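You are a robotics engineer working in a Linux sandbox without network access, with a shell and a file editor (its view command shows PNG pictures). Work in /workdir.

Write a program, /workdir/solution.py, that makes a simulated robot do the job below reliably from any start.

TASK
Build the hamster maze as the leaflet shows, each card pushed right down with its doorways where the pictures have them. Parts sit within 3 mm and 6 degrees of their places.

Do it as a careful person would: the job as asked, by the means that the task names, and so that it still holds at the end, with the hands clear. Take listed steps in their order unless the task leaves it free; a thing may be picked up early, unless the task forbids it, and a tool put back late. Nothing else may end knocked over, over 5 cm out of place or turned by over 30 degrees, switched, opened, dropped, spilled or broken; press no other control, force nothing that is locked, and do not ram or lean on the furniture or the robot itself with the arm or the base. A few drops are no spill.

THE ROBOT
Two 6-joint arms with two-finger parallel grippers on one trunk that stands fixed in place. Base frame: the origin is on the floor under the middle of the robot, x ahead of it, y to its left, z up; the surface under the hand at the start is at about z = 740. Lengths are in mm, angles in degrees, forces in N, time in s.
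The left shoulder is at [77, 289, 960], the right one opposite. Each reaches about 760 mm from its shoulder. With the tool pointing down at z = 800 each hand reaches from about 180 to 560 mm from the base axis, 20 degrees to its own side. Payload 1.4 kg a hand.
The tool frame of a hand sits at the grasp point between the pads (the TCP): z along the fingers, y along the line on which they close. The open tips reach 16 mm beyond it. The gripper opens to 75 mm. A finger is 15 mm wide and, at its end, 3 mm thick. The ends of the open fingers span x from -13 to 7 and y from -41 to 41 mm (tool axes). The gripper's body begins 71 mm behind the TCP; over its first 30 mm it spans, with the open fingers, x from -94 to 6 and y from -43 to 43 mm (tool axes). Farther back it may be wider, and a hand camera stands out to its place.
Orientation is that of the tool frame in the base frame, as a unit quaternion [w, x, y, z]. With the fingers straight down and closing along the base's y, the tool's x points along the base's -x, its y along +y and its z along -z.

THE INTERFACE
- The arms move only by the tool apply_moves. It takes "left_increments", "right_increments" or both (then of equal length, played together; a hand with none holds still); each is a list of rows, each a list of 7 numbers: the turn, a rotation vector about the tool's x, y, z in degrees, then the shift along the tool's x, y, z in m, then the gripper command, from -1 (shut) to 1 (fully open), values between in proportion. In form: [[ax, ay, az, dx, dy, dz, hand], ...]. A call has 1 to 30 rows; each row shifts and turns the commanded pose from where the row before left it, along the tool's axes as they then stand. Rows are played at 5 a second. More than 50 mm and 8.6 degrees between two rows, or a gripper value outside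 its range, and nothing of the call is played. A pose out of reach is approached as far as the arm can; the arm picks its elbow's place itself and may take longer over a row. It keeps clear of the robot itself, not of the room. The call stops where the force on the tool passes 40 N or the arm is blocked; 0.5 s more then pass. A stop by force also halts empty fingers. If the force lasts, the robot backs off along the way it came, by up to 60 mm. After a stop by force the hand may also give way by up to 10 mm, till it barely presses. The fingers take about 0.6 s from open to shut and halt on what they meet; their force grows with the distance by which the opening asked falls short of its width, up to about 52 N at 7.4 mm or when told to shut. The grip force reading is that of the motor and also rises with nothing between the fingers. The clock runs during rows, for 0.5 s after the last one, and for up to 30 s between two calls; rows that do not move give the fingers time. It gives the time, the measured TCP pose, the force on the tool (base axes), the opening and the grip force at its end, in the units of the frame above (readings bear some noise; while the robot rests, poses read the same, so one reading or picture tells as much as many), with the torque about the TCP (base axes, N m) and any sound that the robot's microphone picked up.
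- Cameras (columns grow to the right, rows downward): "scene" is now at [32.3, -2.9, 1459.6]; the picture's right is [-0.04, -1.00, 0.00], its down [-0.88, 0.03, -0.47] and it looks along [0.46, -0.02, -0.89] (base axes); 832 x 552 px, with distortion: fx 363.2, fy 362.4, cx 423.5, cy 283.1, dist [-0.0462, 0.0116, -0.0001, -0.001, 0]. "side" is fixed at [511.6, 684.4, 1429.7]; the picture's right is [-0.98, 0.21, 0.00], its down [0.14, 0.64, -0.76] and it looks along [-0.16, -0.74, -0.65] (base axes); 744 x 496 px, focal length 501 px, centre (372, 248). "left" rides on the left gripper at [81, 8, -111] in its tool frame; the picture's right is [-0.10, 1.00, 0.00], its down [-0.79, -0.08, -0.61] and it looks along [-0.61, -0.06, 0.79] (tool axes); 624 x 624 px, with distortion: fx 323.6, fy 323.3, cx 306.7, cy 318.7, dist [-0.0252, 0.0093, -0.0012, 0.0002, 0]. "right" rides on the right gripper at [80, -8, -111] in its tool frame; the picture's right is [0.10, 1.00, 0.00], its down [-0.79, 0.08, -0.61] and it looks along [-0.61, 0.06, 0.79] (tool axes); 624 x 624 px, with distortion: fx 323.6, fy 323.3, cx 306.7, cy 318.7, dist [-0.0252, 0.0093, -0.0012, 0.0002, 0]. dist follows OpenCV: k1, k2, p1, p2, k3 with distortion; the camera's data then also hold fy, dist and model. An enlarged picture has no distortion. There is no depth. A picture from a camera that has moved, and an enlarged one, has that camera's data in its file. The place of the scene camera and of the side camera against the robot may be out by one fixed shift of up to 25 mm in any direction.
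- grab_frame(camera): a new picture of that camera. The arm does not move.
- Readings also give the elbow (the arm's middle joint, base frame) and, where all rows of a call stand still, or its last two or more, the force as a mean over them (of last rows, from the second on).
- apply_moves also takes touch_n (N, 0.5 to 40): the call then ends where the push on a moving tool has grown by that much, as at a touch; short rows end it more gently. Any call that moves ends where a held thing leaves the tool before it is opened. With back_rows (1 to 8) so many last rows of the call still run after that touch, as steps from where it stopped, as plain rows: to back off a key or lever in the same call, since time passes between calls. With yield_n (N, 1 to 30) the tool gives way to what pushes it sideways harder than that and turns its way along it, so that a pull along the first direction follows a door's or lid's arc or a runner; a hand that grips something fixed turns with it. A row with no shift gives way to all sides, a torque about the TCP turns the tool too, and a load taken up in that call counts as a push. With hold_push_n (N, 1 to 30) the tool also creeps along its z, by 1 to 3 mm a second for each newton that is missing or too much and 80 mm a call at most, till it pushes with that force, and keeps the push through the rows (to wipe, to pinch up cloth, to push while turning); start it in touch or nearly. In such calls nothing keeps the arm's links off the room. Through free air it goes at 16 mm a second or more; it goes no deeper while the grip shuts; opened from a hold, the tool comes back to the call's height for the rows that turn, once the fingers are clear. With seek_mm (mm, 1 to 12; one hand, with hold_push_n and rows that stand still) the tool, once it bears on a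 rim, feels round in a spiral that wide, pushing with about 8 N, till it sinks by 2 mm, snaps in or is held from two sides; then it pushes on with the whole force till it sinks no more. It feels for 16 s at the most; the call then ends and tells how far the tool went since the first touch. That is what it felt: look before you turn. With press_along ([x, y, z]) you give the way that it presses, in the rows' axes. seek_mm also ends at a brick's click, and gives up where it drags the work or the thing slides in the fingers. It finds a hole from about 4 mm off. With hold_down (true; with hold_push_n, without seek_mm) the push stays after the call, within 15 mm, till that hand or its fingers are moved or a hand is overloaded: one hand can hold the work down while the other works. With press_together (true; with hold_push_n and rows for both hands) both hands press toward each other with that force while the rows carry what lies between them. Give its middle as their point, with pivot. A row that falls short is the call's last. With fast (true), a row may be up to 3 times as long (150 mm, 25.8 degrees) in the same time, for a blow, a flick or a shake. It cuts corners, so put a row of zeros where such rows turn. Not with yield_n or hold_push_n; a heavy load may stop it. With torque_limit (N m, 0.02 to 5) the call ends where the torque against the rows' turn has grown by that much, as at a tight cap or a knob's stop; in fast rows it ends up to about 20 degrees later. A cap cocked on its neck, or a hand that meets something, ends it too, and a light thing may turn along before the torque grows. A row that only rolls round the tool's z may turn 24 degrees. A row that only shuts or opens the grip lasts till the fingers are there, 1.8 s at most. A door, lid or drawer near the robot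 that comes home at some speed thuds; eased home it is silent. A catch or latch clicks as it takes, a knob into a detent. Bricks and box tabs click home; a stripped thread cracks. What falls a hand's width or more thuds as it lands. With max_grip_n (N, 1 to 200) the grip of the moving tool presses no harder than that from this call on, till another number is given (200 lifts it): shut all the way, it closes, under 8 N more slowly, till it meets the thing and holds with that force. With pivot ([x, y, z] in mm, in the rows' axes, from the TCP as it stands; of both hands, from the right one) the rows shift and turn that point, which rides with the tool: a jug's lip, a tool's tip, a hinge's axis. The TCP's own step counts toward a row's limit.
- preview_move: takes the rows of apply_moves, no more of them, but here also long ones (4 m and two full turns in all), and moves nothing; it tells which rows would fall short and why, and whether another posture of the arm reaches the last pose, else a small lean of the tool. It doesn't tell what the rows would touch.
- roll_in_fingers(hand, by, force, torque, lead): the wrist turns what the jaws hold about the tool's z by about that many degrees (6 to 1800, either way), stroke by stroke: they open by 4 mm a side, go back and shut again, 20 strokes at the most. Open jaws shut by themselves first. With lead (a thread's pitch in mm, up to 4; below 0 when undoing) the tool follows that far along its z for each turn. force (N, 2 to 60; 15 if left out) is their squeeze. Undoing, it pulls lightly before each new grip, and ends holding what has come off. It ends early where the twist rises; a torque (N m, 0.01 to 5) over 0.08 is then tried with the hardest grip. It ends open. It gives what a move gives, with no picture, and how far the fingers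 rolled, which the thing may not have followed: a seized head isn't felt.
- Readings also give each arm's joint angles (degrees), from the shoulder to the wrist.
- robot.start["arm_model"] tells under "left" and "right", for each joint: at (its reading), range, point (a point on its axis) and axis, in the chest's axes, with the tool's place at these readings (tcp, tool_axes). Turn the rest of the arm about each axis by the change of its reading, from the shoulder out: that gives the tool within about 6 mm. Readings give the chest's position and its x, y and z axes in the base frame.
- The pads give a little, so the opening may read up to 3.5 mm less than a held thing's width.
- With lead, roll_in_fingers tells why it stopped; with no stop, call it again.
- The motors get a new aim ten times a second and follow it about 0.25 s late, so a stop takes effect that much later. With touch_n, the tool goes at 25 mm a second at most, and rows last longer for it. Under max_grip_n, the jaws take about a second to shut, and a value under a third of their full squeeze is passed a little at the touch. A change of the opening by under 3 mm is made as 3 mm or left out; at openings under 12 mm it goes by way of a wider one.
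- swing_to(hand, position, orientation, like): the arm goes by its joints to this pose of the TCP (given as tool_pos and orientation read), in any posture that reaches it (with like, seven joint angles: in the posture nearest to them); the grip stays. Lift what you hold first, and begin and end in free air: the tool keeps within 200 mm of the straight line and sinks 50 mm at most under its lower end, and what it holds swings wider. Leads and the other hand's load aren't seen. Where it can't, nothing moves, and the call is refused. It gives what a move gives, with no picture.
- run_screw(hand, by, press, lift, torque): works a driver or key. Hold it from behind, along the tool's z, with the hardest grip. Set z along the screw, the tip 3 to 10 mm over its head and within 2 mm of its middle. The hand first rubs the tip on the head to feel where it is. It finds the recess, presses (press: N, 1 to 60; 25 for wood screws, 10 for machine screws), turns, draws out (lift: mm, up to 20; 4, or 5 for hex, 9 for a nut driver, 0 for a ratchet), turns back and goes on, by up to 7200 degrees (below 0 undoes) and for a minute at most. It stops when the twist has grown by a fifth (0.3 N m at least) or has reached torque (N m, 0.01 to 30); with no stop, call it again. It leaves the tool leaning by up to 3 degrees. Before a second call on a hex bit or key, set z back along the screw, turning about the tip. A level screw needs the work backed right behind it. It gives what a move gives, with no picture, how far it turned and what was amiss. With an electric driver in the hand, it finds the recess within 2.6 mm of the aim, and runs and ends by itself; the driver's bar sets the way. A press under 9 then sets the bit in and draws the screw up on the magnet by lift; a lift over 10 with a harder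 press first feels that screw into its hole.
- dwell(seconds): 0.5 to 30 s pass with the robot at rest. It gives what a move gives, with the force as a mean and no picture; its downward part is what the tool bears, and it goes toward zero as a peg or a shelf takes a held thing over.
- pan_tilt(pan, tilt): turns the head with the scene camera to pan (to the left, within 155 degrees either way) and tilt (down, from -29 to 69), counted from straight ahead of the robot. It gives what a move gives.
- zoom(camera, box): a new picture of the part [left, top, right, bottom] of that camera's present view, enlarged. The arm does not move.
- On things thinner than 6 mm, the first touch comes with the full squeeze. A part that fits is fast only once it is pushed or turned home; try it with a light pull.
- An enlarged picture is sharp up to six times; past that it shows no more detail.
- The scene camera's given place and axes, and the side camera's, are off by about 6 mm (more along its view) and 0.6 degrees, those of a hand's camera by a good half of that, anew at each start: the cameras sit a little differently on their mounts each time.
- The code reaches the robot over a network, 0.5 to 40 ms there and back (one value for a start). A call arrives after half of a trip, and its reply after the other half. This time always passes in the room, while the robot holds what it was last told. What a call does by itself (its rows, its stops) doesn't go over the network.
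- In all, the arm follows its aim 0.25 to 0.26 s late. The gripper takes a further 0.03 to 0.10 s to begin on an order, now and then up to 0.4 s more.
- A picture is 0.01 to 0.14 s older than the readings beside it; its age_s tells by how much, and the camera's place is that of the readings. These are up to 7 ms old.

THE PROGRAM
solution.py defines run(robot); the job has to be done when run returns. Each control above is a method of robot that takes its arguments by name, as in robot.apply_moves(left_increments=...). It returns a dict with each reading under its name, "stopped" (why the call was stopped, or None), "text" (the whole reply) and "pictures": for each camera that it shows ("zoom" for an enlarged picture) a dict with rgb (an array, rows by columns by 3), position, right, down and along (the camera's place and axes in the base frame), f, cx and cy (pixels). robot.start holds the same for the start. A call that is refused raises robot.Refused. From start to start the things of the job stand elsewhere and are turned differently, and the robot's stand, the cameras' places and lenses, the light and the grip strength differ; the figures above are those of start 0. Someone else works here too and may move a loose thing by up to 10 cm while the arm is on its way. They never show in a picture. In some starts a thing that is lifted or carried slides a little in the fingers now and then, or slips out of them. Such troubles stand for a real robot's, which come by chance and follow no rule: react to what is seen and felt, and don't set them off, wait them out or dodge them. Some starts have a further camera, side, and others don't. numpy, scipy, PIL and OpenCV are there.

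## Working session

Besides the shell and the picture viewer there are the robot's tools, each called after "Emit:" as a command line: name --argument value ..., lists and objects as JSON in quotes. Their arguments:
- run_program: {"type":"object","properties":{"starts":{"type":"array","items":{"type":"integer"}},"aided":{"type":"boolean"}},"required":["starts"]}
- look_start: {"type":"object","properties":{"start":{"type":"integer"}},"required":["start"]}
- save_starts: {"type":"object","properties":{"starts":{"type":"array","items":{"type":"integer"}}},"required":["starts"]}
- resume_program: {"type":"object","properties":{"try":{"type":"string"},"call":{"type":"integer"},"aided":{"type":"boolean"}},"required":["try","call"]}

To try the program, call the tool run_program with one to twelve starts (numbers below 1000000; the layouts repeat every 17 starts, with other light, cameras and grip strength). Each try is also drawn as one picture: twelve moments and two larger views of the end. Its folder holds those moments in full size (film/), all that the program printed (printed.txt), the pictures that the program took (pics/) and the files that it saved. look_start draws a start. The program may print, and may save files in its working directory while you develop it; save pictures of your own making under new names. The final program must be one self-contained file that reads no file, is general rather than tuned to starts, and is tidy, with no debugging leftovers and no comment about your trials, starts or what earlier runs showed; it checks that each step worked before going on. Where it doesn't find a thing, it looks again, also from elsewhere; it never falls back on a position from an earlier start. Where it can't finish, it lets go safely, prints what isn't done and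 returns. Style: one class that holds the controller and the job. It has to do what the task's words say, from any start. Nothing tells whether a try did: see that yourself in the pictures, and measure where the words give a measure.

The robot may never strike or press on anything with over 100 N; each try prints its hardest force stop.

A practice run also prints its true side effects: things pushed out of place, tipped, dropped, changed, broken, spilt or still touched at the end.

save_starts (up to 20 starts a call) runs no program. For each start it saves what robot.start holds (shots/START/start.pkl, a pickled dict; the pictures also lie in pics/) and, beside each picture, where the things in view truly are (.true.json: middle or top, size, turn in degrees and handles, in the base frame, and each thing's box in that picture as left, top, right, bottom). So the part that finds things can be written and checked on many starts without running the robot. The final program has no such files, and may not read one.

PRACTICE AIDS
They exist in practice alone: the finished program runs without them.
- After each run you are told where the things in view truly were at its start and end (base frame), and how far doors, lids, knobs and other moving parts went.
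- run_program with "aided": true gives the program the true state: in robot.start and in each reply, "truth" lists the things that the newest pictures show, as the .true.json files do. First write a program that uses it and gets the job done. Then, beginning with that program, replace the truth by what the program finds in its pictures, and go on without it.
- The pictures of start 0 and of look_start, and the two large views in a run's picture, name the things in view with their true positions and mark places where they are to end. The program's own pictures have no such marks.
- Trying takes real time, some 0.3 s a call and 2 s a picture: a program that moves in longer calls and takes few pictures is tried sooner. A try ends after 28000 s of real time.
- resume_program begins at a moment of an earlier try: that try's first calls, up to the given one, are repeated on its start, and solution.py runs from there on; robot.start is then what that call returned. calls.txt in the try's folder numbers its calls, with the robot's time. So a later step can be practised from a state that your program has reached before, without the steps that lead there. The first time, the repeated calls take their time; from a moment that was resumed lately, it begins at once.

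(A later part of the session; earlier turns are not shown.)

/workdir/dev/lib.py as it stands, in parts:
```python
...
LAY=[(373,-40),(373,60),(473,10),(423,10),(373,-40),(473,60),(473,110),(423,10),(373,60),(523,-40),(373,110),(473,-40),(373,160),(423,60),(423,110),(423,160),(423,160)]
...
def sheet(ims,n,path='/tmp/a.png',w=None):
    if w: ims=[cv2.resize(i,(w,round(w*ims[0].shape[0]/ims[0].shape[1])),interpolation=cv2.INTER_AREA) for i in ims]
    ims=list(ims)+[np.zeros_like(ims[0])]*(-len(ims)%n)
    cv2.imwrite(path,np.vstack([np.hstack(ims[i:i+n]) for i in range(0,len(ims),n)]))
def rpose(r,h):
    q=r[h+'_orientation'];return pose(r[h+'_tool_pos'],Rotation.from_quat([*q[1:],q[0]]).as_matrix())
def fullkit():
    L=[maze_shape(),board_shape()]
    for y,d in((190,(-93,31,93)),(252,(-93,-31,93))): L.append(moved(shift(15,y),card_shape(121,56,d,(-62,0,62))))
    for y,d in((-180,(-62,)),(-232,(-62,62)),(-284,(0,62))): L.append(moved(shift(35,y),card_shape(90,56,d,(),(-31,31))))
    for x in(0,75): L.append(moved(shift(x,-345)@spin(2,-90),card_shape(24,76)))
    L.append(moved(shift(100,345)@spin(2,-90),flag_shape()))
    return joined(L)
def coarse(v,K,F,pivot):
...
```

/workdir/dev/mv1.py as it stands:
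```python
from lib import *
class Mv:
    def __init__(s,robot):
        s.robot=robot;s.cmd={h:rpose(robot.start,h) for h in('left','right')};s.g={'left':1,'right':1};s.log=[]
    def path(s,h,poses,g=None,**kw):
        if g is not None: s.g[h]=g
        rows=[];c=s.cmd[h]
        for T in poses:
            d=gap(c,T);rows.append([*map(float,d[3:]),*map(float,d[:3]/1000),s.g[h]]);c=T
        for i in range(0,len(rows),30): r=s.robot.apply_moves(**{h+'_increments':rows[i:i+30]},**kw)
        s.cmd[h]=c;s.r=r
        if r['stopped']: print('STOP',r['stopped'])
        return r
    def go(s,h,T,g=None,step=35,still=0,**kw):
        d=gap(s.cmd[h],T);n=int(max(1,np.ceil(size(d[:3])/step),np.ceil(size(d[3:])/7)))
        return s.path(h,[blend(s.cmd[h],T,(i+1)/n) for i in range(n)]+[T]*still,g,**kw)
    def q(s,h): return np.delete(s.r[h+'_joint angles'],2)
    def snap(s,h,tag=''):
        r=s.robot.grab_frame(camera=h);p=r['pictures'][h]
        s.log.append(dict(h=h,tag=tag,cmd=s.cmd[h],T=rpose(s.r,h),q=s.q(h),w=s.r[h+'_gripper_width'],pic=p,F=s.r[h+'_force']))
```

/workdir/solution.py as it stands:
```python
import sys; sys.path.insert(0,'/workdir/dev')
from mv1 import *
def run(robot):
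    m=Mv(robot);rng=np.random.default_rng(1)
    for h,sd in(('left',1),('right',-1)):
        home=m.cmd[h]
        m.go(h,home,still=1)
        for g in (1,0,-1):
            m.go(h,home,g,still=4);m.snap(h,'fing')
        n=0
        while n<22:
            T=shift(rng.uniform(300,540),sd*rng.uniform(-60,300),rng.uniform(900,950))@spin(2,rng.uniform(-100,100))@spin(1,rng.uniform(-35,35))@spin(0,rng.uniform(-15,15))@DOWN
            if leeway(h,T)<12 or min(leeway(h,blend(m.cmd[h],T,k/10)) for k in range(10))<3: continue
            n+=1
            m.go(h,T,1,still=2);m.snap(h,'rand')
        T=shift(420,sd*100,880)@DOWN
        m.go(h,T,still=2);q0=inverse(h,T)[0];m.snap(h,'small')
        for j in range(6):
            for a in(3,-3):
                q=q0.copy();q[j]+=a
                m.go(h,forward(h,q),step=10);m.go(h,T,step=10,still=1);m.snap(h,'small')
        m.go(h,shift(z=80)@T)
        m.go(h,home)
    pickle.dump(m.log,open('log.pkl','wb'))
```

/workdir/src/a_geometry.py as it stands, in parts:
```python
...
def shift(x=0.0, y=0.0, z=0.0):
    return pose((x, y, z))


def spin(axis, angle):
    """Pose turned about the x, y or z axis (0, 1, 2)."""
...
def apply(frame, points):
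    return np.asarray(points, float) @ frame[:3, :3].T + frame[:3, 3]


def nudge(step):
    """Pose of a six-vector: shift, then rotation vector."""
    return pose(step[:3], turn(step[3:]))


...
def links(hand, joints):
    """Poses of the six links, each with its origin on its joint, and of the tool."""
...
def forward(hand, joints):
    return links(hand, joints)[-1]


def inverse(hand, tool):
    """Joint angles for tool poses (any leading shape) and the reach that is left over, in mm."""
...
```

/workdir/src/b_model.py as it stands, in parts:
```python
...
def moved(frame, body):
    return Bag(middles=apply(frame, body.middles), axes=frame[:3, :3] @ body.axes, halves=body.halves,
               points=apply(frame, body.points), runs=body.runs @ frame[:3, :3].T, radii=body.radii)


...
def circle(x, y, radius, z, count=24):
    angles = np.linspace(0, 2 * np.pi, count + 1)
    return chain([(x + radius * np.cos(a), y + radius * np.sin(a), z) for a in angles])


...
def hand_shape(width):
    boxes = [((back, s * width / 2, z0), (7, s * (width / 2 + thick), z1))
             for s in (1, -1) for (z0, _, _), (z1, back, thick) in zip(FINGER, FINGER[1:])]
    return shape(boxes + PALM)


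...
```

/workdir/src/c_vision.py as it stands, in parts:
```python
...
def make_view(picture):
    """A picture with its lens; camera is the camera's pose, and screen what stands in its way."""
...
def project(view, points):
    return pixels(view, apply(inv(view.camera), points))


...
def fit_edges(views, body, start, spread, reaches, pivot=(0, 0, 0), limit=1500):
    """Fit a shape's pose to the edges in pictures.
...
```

```bash
cd /workdir/dev; ls -la --time-style=full-iso ../runs/006_start*/{solution.py,log.pkl}; cat ../runs/006*/printed.txt; cat > t2.py <<'E'
from lib import *
K=fullkit();out={}
for s in(3,7):
    log=pickle.load(open(f'../runs/006_start{s}/log.pkl','rb'));F=shift(*LAY[s],757)
    for e in log:
        v=make_view(e['pic']);T=e['T'];S=hand_shape(e['w']);S.halves=S.halves+2.5;v.screen=moved(T,S)
        f=coarse(v,K,F,T[:3,3]);f=fit_edges([v],K,f.pose,[5,5,5,2,2,2],[2,2,2],apply(inv(F),T[:3,3]),3000)
        e['cam']=v.camera;e['true']=F@inv(f.pose)@v.camera;e['share']=f.share;e['doubt']=f.doubt;del e['pic']
    out[s]=log
pickle.dump(out,open('t2.pkl','wb'))
E
python3 t2.py; cat > t3.py <<'E'
from lib import *
from scipy.optimize import least_squares
out=pickle.load(open('t2.pkl','rb'))
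def grav(h,q):
    fr=links(h,q);sd=SIDES[h]
    ax=[-sd*fr[0][:3,2],fr[1][:3,1],fr[2][:3,1],fr[3][:3,1],sd*fr[4][:3,0],sd*fr[5][:3,2]]
    ms=[(1,1.47,(0,0,132)),(2,.98,(122,0,54)),(3,.47,(0,0,-55)),(4,.4,(0,0,0)),(5,.7,(0,0,-75))]
    return np.array([sum(m*np.cross(apply(fr[k],c)-fr[j][:3,3],[0,0,-9.81e-3])@ax[j] for k,m,c in ms if k>=j) for j in range(6)])
for s in out:
  for h in SIDES:
    L=[e for e in out[s] if e['h']==h and e['share']>.55]
    M=np.mean([gap(np.eye(4),inv(e['T'])@e['cam']) for e in L],0);M=nudge(M)
    for e in L: e['g']=grav(h,e['q']);e['lag']=inverse(h,e['cmd'])[0]-e['q']
    print(s,h,len(L),'fk vs reading',np.std([gap(forward(h,e['q']),e['T']) for e in L],0),np.mean([gap(forward(h,e['q']),e['T']) for e in L],0))
    print('raw',np.mean([gap(e['T'],e['true']@inv(M)) for e in L],0),np.std([gap(e['T'],e['true']@inv(M)) for e in L],0))
    for name,use in(('off',(0,0,0)),('off+grav',(1,0,0)),('off+grav+back',(1,1,0)),('all+base',(1,1,1))):
        def res(x):
            R=[gap(e['true']@inv(M),nudge(x[24:30]*use[2])@forward(h,e['q']+x[:6]+use[0]*x[12:18]*e['g']+use[1]*x[18:24]*np.tanh(e['lag']*3))@nudge(x[6:12]))*[1,1,1,3,3,3] for e in L]
            return np.r_[np.ravel(R),x*.05]
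        r=least_squares(res,np.zeros(30),loss='soft_l1');R=r.fun[:-30].reshape(-1,6)/[1,1,1,3,3,3]
        print('  ',name,R.std(0))
        if name in('off+grav+back','all+base'): print(r.x.reshape(5,6))
E
python3 t3.py
```

```text
-rw-r--r-- 1 agent agent 88844461 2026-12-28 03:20:56.089716449 +0000 ../runs/006_start3/log.pkl
-rw-r--r-- 1 agent agent     1050 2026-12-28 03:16:41.864567209 +0000 ../runs/006_start3/solution.py
-rw-r--r-- 1 agent agent 88844461 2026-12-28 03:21:01.589716202 +0000 ../runs/006_start7/log.pkl
-rw-r--r-- 1 agent agent     1050 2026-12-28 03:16:41.302978830 +0000 ../runs/006_start7/solution.py
3 left 38 fk vs reading [0.26 0.19 0.23 0.06 0.07 0.06] [ 0.02  0.03 -0.06  0.01 -0.02  0.01]
raw [ 1.11 -2.04 -5.84 -0.05 -1.01  1.78] [2.76 1.63 1.72 0.59 0.33 0.32]
   off [2.04 1.3  1.48 0.28 0.27 0.23]
   off+grav [2.04 1.28 1.46 0.3  0.23 0.23]
   off+grav+back [1.91 1.09 1.44 0.28 0.23 0.16]
[[ 0.48 -0.8   2.37 -1.74  0.24 -0.51]
 [ 1.73 -0.44 -8.38 -0.29 -0.26  0.87]
 [ 0.    0.03 -0.22  0.49  0.44  0.  ]
 [-0.21  0.04 -0.02 -0.03 -0.14 -0.09]
 [ 0.    0.    0.    0.    0.    0.  ]]
   all+base [2.16 0.97 1.2  0.12 0.18 0.15]
[[-1.62  0.1   0.19 -1.   -0.03 -0.65]
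 [ 1.11 -0.47 -6.44 -0.3  -0.1   1.01]
 [-0.    0.04 -0.02  0.53  0.81 -0.  ]
 [-0.22 -0.04 -0.01 -0.06 -0.15 -0.08]
 [ 1.03  1.47 -2.37  0.03 -0.83 -1.79]]
3 right 37 fk vs reading [0.26 0.22 0.19 0.07 0.06 0.06] [ 0.    0.06  0.06 -0.01  0.01  0.01]
raw [-1.11 -0.8   6.64 -1.82  0.07 -3.31] [2.21 1.38 1.58 0.67 1.38 0.24]
   off [0.91 0.97 0.91 0.26 0.28 0.21]
   off+grav [0.85 0.96 0.82 0.27 0.23 0.19]
   off+grav+back [0.5  0.79 0.76 0.25 0.21 0.14]
[[-0.65 -1.07  0.86 -0.87 -2.45 -2.5 ]
 [-1.51 -1.33  5.76  0.07 -0.13 -1.46]
 [-0.    0.09 -0.01  0.57  0.54  0.  ]
 [-0.2  -0.1  -0.01 -0.07 -0.16 -0.05]
 [ 0.    0.    0.    0.    0.    0.  ]]
   all+base [0.4  0.72 0.35 0.11 0.13 0.09]
[[-3.14  0.22 -0.25 -0.25 -2.88 -2.55]
 [-1.72 -1.3   5.98  0.04  0.   -1.54]
 [ 0.    0.05  0.02  0.62  0.54 -0.  ]
 [-0.2  -0.05  0.01 -0.08 -0.16 -0.06]
 [ 2.25 -4.77 -4.43 -0.12 -0.97  2.32]]
7 left 38 fk vs reading [0.26 0.22 0.25 0.06 0.06 0.07] [ 0.09 -0.05  0.02  0.    0.02  0.01]
raw [-3.18  2.57  4.43  0.36  0.23  2.61] [1.64 1.31 1.22 0.3  0.34 0.2 ]
   off [1.4  0.99 1.07 0.25 0.31 0.19]
   off+grav [1.31 0.96 1.07 0.24 0.31 0.19]
   off+grav+back [0.84 0.76 1.05 0.25 0.29 0.14]
[[-0.27 -0.24  1.14 -0.35 -0.74 -1.97]
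 [-3.49  1.34  3.18 -0.24 -0.09  0.94]
 [ 0.    0.03 -0.15  0.5   0.13  0.  ]
 [-0.27 -0.02 -0.06 -0.13 -0.12 -0.06]
 [ 0.    0.    0.    0.    0.    0.  ]]
   all+base [0.52 0.4  0.39 0.13 0.14 0.09]
[[-3.85  0.43  0.44  0.1  -1.16 -2.25]
 [-3.56  1.88  2.6  -0.04  0.06  0.8 ]
 [-0.    0.05 -0.07  0.47  0.14 -0.  ]
 [-0.21 -0.08 -0.02 -0.12 -0.18 -0.07]
 [ 3.12  6.39 -5.99  0.27 -1.23 -3.36]]
7 right 38 fk vs reading [0.2  0.22 0.2  0.06 0.06 0.06] [ 0.01  0.07 -0.02 -0.01 -0.01 -0.01]
raw [ 4.43  4.48 -5.13 -1.64 -3.37  1.41] [5.06 5.23 3.12 2.43 1.59 0.92]
   off [4.25 4.49 2.77 0.45 0.35 0.27]
   off+grav [3.13 4.48 1.2  0.52 0.41 0.27]
   off+grav+back [3.07 4.5  1.21 0.53 0.42 0.25]
[[ 0.62 -6.12  7.38 -5.85 -0.76  0.4 ]
 [ 7.65 -1.36 -5.55 -0.18 -0.14  1.45]
 [ 0.    0.31 -0.55  0.74  1.38 -0.  ]
 [-0.18 -0.02  0.03 -0.09 -0.2  -0.08]
 [ 0.    0.    0.    0.    0.    0.  ]]
   all+base [1.02 0.44 0.38 0.09 0.22 0.16]
[[ 0.04  0.27 -0.18 -4.62 -1.51 -0.16]
 [ 4.67 -1.23 -3.17  0.18 -0.01  0.79]
 [-0.    0.05  0.01  0.61  0.22  0.  ]
 [-0.18  0.02  0.02 -0.05 -0.2  -0.05]
 [-0.43  1.46  0.15  0.01 -0.95 -0.74]]
```

```bash
cd /workdir/dev; cat > t4.py <<'E'
from lib import *
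out=pickle.load(open('t2.pkl','rb'))
for s in out:
  for h in SIDES:
    L=[e for e in out[s] if e['h']==h]
    M=np.mean([gap(np.eye(4),inv(e['T'])@e['cam']) for e in L],0);M=nudge(M)
    print(s,h,'shares',np.array([e['share'] for e in L if e['tag']=='rand']))
    S=[e for e in L if e['tag']=='small']
    d0=None
    for e in S:
        d=inverse(h,e['true']@inv(M))[0]-inverse(h,e['T'])[0]
        if d0 is None:d0=d
        if s==3 or h=='left': print('  lag',inverse(h,e['cmd'])[0]-e['q'],'true-read',d-d0)
    lag=np.array([inverse(h,e['cmd'])[0]-e['q'] for e in L if e['tag']=='rand'])
    print('lag min',lag.min(0),'max',lag.max(0))
E
python3 t4.py
```

```text
3 left shares [0.92 0.67 0.86 0.82 0.8  0.87 0.88 0.9  0.83 0.78 0.82 0.85 0.85 0.81 0.82 0.77 0.79 0.84 0.83 0.81 0.84 0.89]
  lag [-0.06  1.17 -0.67  0.7   1.   -0.56] true-read [0. 0. 0. 0. 0. 0.]
  lag [-0.36  1.17 -0.57  0.7   0.7  -0.46] true-read [ 0.01  0.07 -0.1   0.13  0.01 -0.08]
  lag [ 0.44  1.17 -0.57  0.8   0.7  -0.46] true-read [-0.33  0.05 -0.09  0.16  0.   -0.13]
  lag [ 0.44 -1.23 -0.57  0.6   0.7  -0.46] true-read [-0.39  0.26 -0.21  0.1  -0.08 -0.08]
  lag [ 0.34  1.07 -0.57  0.7   0.7  -0.46] true-read [-0.36  0.08 -0.17  0.13 -0.04 -0.1 ]
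  lag [ 0.34  1.07 -1.57  0.8   0.7  -0.46] true-read [-0.36 -0.    0.    0.05 -0.04 -0.1 ]
  lag [ 0.34  1.07  0.53  0.8   0.7  -0.46] true-read [-0.34  0.07 -0.13  0.21 -0.   -0.15]
  lag [ 0.34  0.97  0.53 -1.4   0.7  -0.46] true-read [-0.26  0.11 -0.27  0.38  0.12 -0.05]
  lag [ 0.34  0.97  0.53  1.2   0.7  -0.46] true-read [-0.33 -0.02  0.03  0.02  0.02 -0.18]
  lag [ 0.34  0.97  0.53  0.9  -1.3  -0.36] true-read [-0.31  0.11 -0.19  0.23  0.29 -0.  ]
  lag [ 0.34  0.97  0.53  0.7   0.9  -0.46] true-read [-0.28 -0.16  0.28 -0.16  0.09 -0.16]
  lag [ 0.34  0.97  0.53  0.7   0.8  -0.66] true-read [-0.28 -0.07  0.11 -0.09  0.04 -0.1 ]
  lag [0.34 0.97 0.53 0.7  0.9  1.24] true-read [-0.29 -0.03  0.05  0.05  0.04 -0.21]
lag min [-0.64 -2.25 -1.7  -2.08 -1.32 -1.16] max [0.61 1.69 1.35 1.75 1.44 1.11]
3 right shares [0.85 0.79 0.81 0.77 0.81 0.89 0.87 0.87 0.78 0.84 0.82 0.87 0.85 0.81 0.84 0.84 0.82 0.87 0.81 0.81 0.85 0.83]
  lag [-0.46  0.07  1.23 -1.8  -1.1   0.94] true-read [0. 0. 0. 0. 0. 0.]
  lag [-0.36  0.07  0.93 -1.3  -1.    0.64] true-read [-0.06 -0.13  0.22 -0.18 -0.12  0.03]
  lag [ 0.34  0.07  0.83 -1.2  -0.9   0.64] true-read [-0.41 -0.04  0.1  -0.07 -0.1   0.04]
  lag [ 0.24 -1.43  0.63 -1.1  -0.9   0.54] true-read [ 0.59  1.34 -2.84  2.37  1.06  1.62]
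  lag [ 0.24  1.07  0.63 -1.1  -0.9   0.54] true-read [-0.35 -0.06  0.02  0.02 -0.03  0.04]
  lag [ 0.24  1.07 -0.47 -1.   -0.9   0.54] true-read [-0.41 -0.2   0.3  -0.22 -0.1   0.08]
  lag [ 0.24  1.07  1.63 -1.   -0.9   0.54] true-read [-0.42 -0.09  0.03 -0.01 -0.16  0.06]
  lag [ 0.24  1.07  0.83 -1.5  -0.9   0.54] true-read [-0.39 -0.16  0.19 -0.11 -0.1   0.07]
  lag [ 0.24  0.97  0.83  0.9  -0.9   0.54] true-read [ 0.09  1.08 -2.25  1.68  0.3   0.89]
  lag [ 0.14  0.97  0.83  0.6  -1.2   0.54] true-read [-0.39  0.02 -0.07 -0.19 -0.07  0.08]
  lag [0.14 0.97 0.83 0.6  0.7  0.44] true-read [-0.32 -0.03 -0.   -0.18 -0.4   0.11]
  lag [ 0.24  0.87  0.83  0.6   0.6  -0.96] true-read [-0.28  0.11 -0.24 -0.02 -0.3   0.27]
  lag [0.24 0.87 0.83 0.6  0.6  1.04] true-read [-0.35  0.03 -0.11 -0.13 -0.37 -0.03]
lag min [-0.76 -2.14 -1.56 -1.54 -1.29 -1.31] max [0.53 1.23 1.19 1.7  1.14 1.16]
7 left shares [0.88 0.72 0.83 0.75 0.73 0.79 0.82 0.79 0.77 0.75 0.74 0.78 0.76 0.73 0.8  0.73 0.8  0.79 0.78 0.79 0.79 0.84]
  lag [-0.36  1.27 -0.17  0.7   0.7  -0.76] true-read [0. 0. 0. 0. 0. 0.]
  lag [-0.16  1.27 -0.17  0.8   0.5  -0.26] true-read [ 0.03  0.02 -0.04  0.14  0.05 -0.1 ]
  lag [ 0.24  1.27 -0.27  0.8   0.5  -0.36] true-read [-0.33  0.08 -0.17  0.23  0.01 -0.04]
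  lag [ 0.24 -1.63 -0.17  0.5   0.5  -0.36] true-read [-0.33  0.32 -0.26  0.11  0.03 -0.04]
  lag [ 0.24  0.77 -0.17  0.8   0.5  -0.36] true-read [-0.28  0.3  -0.44  0.53  0.15 -0.03]
  lag [ 0.24  0.67 -0.87  0.6   0.5  -0.26] true-read [-0.24  0.08 -0.01  0.    0.15 -0.01]
  lag [ 0.24  0.67  1.03  0.7   0.5  -0.26] true-read [-0.19  0.17 -0.25  0.24  0.21  0.  ]
  lag [ 0.24  0.67  1.03 -1.3   0.5  -0.26] true-read [-0.25 -0.02  0.08  0.16  0.12 -0.03]
  lag [ 0.14  0.67  0.83  0.8   0.5  -0.26] true-read [-0.27  0.15 -0.23  0.08  0.14 -0.1 ]
  lag [ 0.24  0.67  0.83  0.8  -1.1  -0.26] true-read [-0.14  0.03 -0.11  0.08  0.42 -0.03]
  lag [ 0.24  0.67  0.73  0.9   0.9  -0.26] true-read [-0.21  0.11 -0.12  0.1   0.11 -0.07]
  lag [ 0.14  0.57  0.73  0.8   0.7  -0.56] true-read [-0.25  0.1  -0.19  0.11  0.06 -0.11]
  lag [0.14 0.57 0.73 0.6  0.7  0.74] true-read [-0.27  0.17 -0.25  0.1   0.09 -0.27]
lag min [-0.74 -2.45 -2.7  -1.88 -1.38 -0.87] max [0.38 2.27 1.58 2.21 1.04 1.02]
7 right shares [0.86 0.83 0.84 0.82 0.84 0.89 0.85 0.88 0.81 0.87 0.85 0.86 0.87 0.84 0.88 0.84 0.86 0.82 0.87 0.87 0.87 0.87]
lag min [-0.66 -2.04 -1.81 -2.24 -1.31 -1.21] max [0.66 1.66 2.19 1.51 1.65 1.35]
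```

```bash
cd /workdir; rm runs/006_start3/log.pkl.bak 2>/dev/null; cat > solution.py <<'E'
import sys; sys.path.insert(0,'/workdir/dev')
from mv1 import *
def run(robot):
    m=Mv(robot);h='left';L=[]
    def rec(tag):
        r=m.r;L.append(dict(tag=tag,qc=inverse(h,m.cmd[h])[0],q=m.q(h),T=rpose(r,h),e=r['left_elbow'],t=r['time_s'],F=r['left_force'],c=r['chest position']))
    for k,T in enumerate((shift(420,100,880)@DOWN,shift(520,20,880)@spin(2,-70)@spin(1,-25)@DOWN)):
        m.go(h,T);rec('arrive');q=inverse(h,T)[0]
        for i in range(4): m.path(h,[T]);rec('wait')
        for n,d in((20,.15),(36,-.15),(12,.5),(12,-.5),(5,1.5),(5,-1.5)):
            for i in range(n):
                q=q+d*np.array([.5,-1,1,-1,1,1]);m.path(h,[forward(h,q)]);rec(f'{k} {d}')
            for i in range(3): m.path(h,[forward(h,q)]);rec('wait')
    pickle.dump(L,open('log.pkl','wb'))
E
```

```text
(no output)
```

Emit:
run_program --starts '[3,7]'

```text
start 3: the program ran to its end; ended at 167 s after 226 calls; force stops 0; side effects: none; picture: runs/007_start3/film.png
truly, at the start (base frame, mm): striped hurdle middle [283.0, 306.0, 766.0], turned -61.0 degrees; striped hurdle middle [413.0, 229.0, 766.0], turned -27.0 degrees; purple treat cup middle [374.0, 418.0, 751.0], turned 50.0 degrees; blue maze card middle [438.0, 200.0, 785.0], turned 0.0 degrees; yellow maze card middle [438.0, 262.0, 785.0], turned 0.0 degrees; pink maze card middle [458.0, -222.0, 785.0], turned 0.0 degrees; white maze card middle [458.0, -274.0, 785.0], turned 0.0 degrees; orange maze card middle [458.0, -170.0, 785.0], turned 0.0 degrees; green start gate middle [498.0, -335.0, 795.0], turned -90.0 degrees; red goal gate middle [423.0, -335.0, 795.0], turned -90.0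 degrees; black maze flag middle [523.0, 337.0, 814.0], turned -90.0 degrees
truly, at the end (base frame, mm): striped hurdle middle [283.0, 306.0, 766.0], turned -61.0 degrees; striped hurdle middle [413.0, 229.0, 766.0], turned -27.0 degrees; purple treat cup middle [374.0, 418.0, 751.0], turned 50.0 degrees; blue maze card middle [438.0, 200.0, 785.0], turned 0.0 degrees; yellow maze card middle [438.0, 262.0, 785.0], turned 0.0 degrees; pink maze card middle [458.0, -222.0, 785.0], turned 0.0 degrees; white maze card middle [458.0, -274.0, 785.0], turned 0.0 degrees; orange maze card middle [458.0, -170.0, 785.0], turned 0.0 degrees; green start gate middle [498.0, -335.0, 795.0], turned -90.0 degrees; red goal gate middle [423.0, -335.0, 795.0], turned -90.0 degrees; black maze flag middle [523.0, 337.0, 814.0], turned -90.0 degrees; maze base middle [423.0, 10.0, 788.0], turned -90.0 degrees; hamster maze kit board middle [423.0, 10.0, 758.0], turned -90.0 degrees; hamster maze leaflet middle [737.0, -42.0, 873.0], turned -94.0 degrees

start 7: the program ran to its end; ended at 169 s after 226 calls; force stops 0; side effects: none; picture: runs/007_start7/film.png
truly, at the start (base frame, mm): striped hurdle middle [331.0, 346.0, 766.0], turned -107.0 degrees; striped hurdle middle [259.0, 38.0, 746.0], turned 104.0 degrees; purple treat cup middle [457.0, 429.0, 755.0], turned -5.0 degrees; blue maze card middle [438.0, 200.0, 785.0], turned 0.0 degrees; yellow maze card middle [438.0, 262.0, 785.0], turned 0.0 degrees; pink maze card middle [458.0, -222.0, 785.0], turned 0.0 degrees; white maze card middle [458.0, -274.0, 785.0], turned 0.0 degrees; orange maze card middle [458.0, -170.0, 785.0], turned 0.0 degrees; green start gate middle [498.0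, -335.0, 795.0], turned -90.0 degrees; red goal gate middle [423.0, -335.0, 795.0], turned -90.0 degrees; black maze flag middle [523.0, 337.0, 814.0], turned -90.0 degrees; maze base middle [423.0, 10.0, 788.0], turned -90.0 degrees; hamster maze kit board middle [423.0, 10.0, 758.0], turned -90.0 degrees
truly, at the end (base frame, mm): striped hurdle middle [331.0, 346.0, 766.0], turned -107.0 degrees; striped hurdle middle [259.0, 38.0, 746.0], turned 104.0 degrees; purple treat cup middle [457.0, 429.0, 755.0], turned -5.0 degrees; blue maze card middle [438.0, 200.0, 785.0], turned 0.0 degrees; yellow maze card middle [438.0, 262.0, 785.0], turned 0.0 degrees; pink maze card middle [458.0, -222.0, 785.0], turned 0.0 degrees; white maze card middle [458.0, -274.0, 785.0], turned 0.0 degrees; orange maze card middle [458.0, -170.0, 785.0], turned 0.0 degrees; green start gate middle [498.0, -335.0, 795.0], turned -90.0 degrees; red goal gate middle [423.0, -335.0, 795.0], turned -90.0 degrees; black maze flag middle [523.0, 337.0, 814.0], turned -90.0 degrees; maze base middle [423.0, 10.0, 788.0], turned -90.0 degrees; hamster maze kit board middle [423.0, 10.0, 758.0], turned -90.0 degrees; hamster maze leaflet middle [725.0, 88.0, 873.0], turned -89.0 degrees
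```

```bash
cd /workdir/dev; python3 -c "import matplotlib; print(matplotlib.__version__)"; cat > t5.py <<'E'
from lib import *
from scipy.optimize import least_squares
def refine(h,e):
    def res(q):
        fr=links(h,q);return np.r_[(q-e['q'])/.04,(fr[6][:3,3]-e['T'][:3,3])/.05,(fr[2][:3,3]-e['e'])/.05,gap(e['T'],fr[6])[3:]/.05]
    r=least_squares(res,e['q']);return r.x,r.fun
rows=[]
for s in(3,7):
    L=pickle.load(open(f'../runs/007_start{s}/log.pkl','rb'))
    Q=[refine('left',e) for e in L];R=np.array([x[1] for x in Q]);print(R.mean(0),R.std(0));Q=np.array([x[0] for x in Q]);C=np.array([e['qc'] for e in L])
    print(np.array([e['c'] for e in L[:4]]).ravel())
    ims=[]
    for j in range(6):
        im=np.full((230,930,3),255,np.uint8);n=len(L)//2
        for y in range(-3,4): cv2.line(im,(0,115-y*35),(930,115-y*35),(200,200,200) if y else (0,0,0))
        for i in range(len(L)):
            x=10+i*4;cv2.circle(im,(x,int(115-35*(C[i,j]-Q[i,j]))),2,(0,0,255) if L[i]['tag'] not in('wait','arrive') else (0,160,0),-1)
            if i%n: cv2.line(im,(x,115),(x,int(115-35*np.clip(3*(Q[i,j]-Q[i-1,j]),-3,3))),(255,0,0))
        ims.append(im)
    rows.append(np.vstack(ims))
cv2.imwrite('/tmp/a.png',np.hstack(rows))
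E
python3 t5.py
```

```text
[ 0.05  0.21 -0.28  0.1   0.09  0.09 -0.02 -0.13 -0.11 -0.07  0.4   0.09 -0.18 -0.22  0.19] [1.21 1.41 1.88 1.63 1.95 0.61 0.78 1.24 0.96 4.09 3.78 4.1  1.41 1.23 1.03]
[  0.2   0.  959.9   0.2   0.  959.9   0.2   0.  959.9   0.2   0.  959.9]
[ 0.24  0.1  -0.14  0.18  0.49 -0.06 -0.07 -0.28 -0.09  0.37  0.61  0.35 -0.11  0.07  0.1 ] [1.11 1.3  2.06 1.59 2.01 0.54 0.9  1.2  0.98 4.38 3.83 4.4  1.51 1.33 0.97]
[  0.1  -0.  960.2   0.1  -0.  960.2   0.1  -0.  960.2   0.1  -0.  960.2]Traceback (most recent call last):
  File "<string>", line 1, in <module>
    import matplotlib; print(matplotlib.__version__)
    ^^^^^^^^^^^^^^^^^
ModuleNotFoundError: No module named 'matplotlib'
```

View /tmp/a.png

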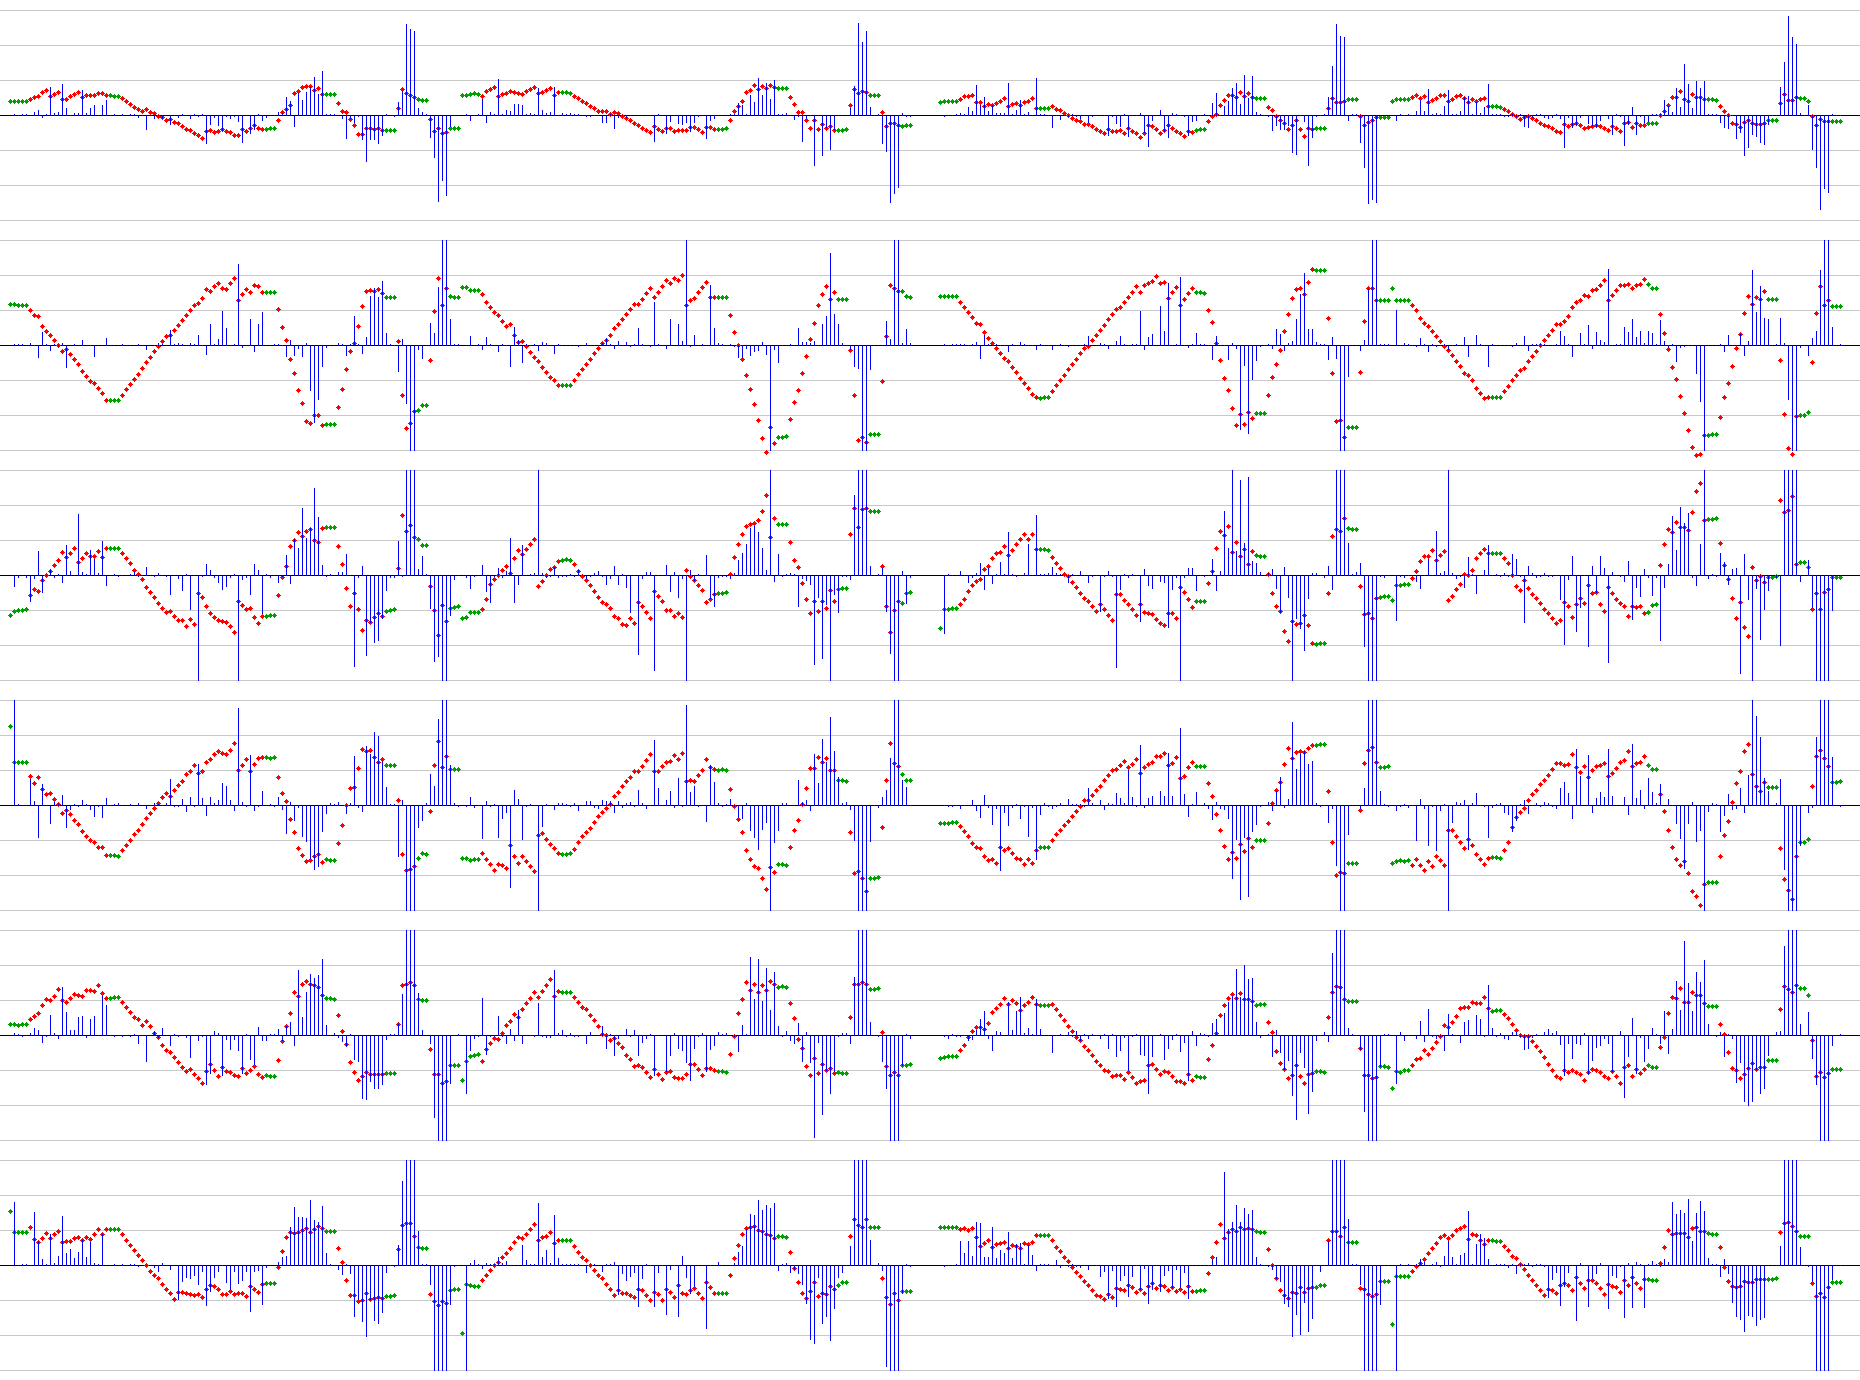

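```bash
cd /workdir/dev; cat > t6.py <<'E'
from lib import *
log=pickle.load(open('../runs/006_start7/log.pkl','rb'));ims=[];keep=[]
for s in(3,7):
  log=pickle.load(open(f'../runs/006_start{s}/log.pkl','rb'));keep+=[dict(e,s=s) for e in log if e['tag']=='fing']
pickle.dump(keep,open('fing.pkl','wb'))
for e in keep:
    if e['s']==3 and e['w']!=37.5 and abs(e['w']-37.5)>5:
        im=e['pic']['rgb'][240:520,30:590,::-1];im=(255*(im/255.)**.55).astype(np.uint8)
        v=make_view(e['pic']);print(e['h'],e['w'],gap(np.eye(4),inv(e['T'])@v.camera))
        im=cv2.resize(im,None,fx=1.6,fy=1.6,interpolation=cv2.INTER_CUBIC)
        for s in(1,-1):
            for z,b,t in FINGER:
                for P,c in(((7,s*e['w']/2,z),(0,0,255)),((7,s*(e['w']/2+t),z),(0,255,0)),((b,s*e['w']/2,z),(255,0,0))):
                    u=(project(v,apply(e['T'],P))-[30,240])*1.6;cv2.circle(im,tuple(u.astype(int)),2,c,-1)
        ims.append(im)
sheet(ims,2)
E
python3 t6.py
```

```text
left 75.0 [  79.56    7.69 -111.12  -28.28  -31.32   91.79]
left 0.0 [  79.56    7.69 -111.12  -28.28  -31.33   91.8 ]
right 75.0 [  80.04   -7.46 -111.34  -30.5   -27.76   81.1 ]
right 0.0 [  80.04   -7.46 -111.34  -30.5   -27.76   81.11]
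```

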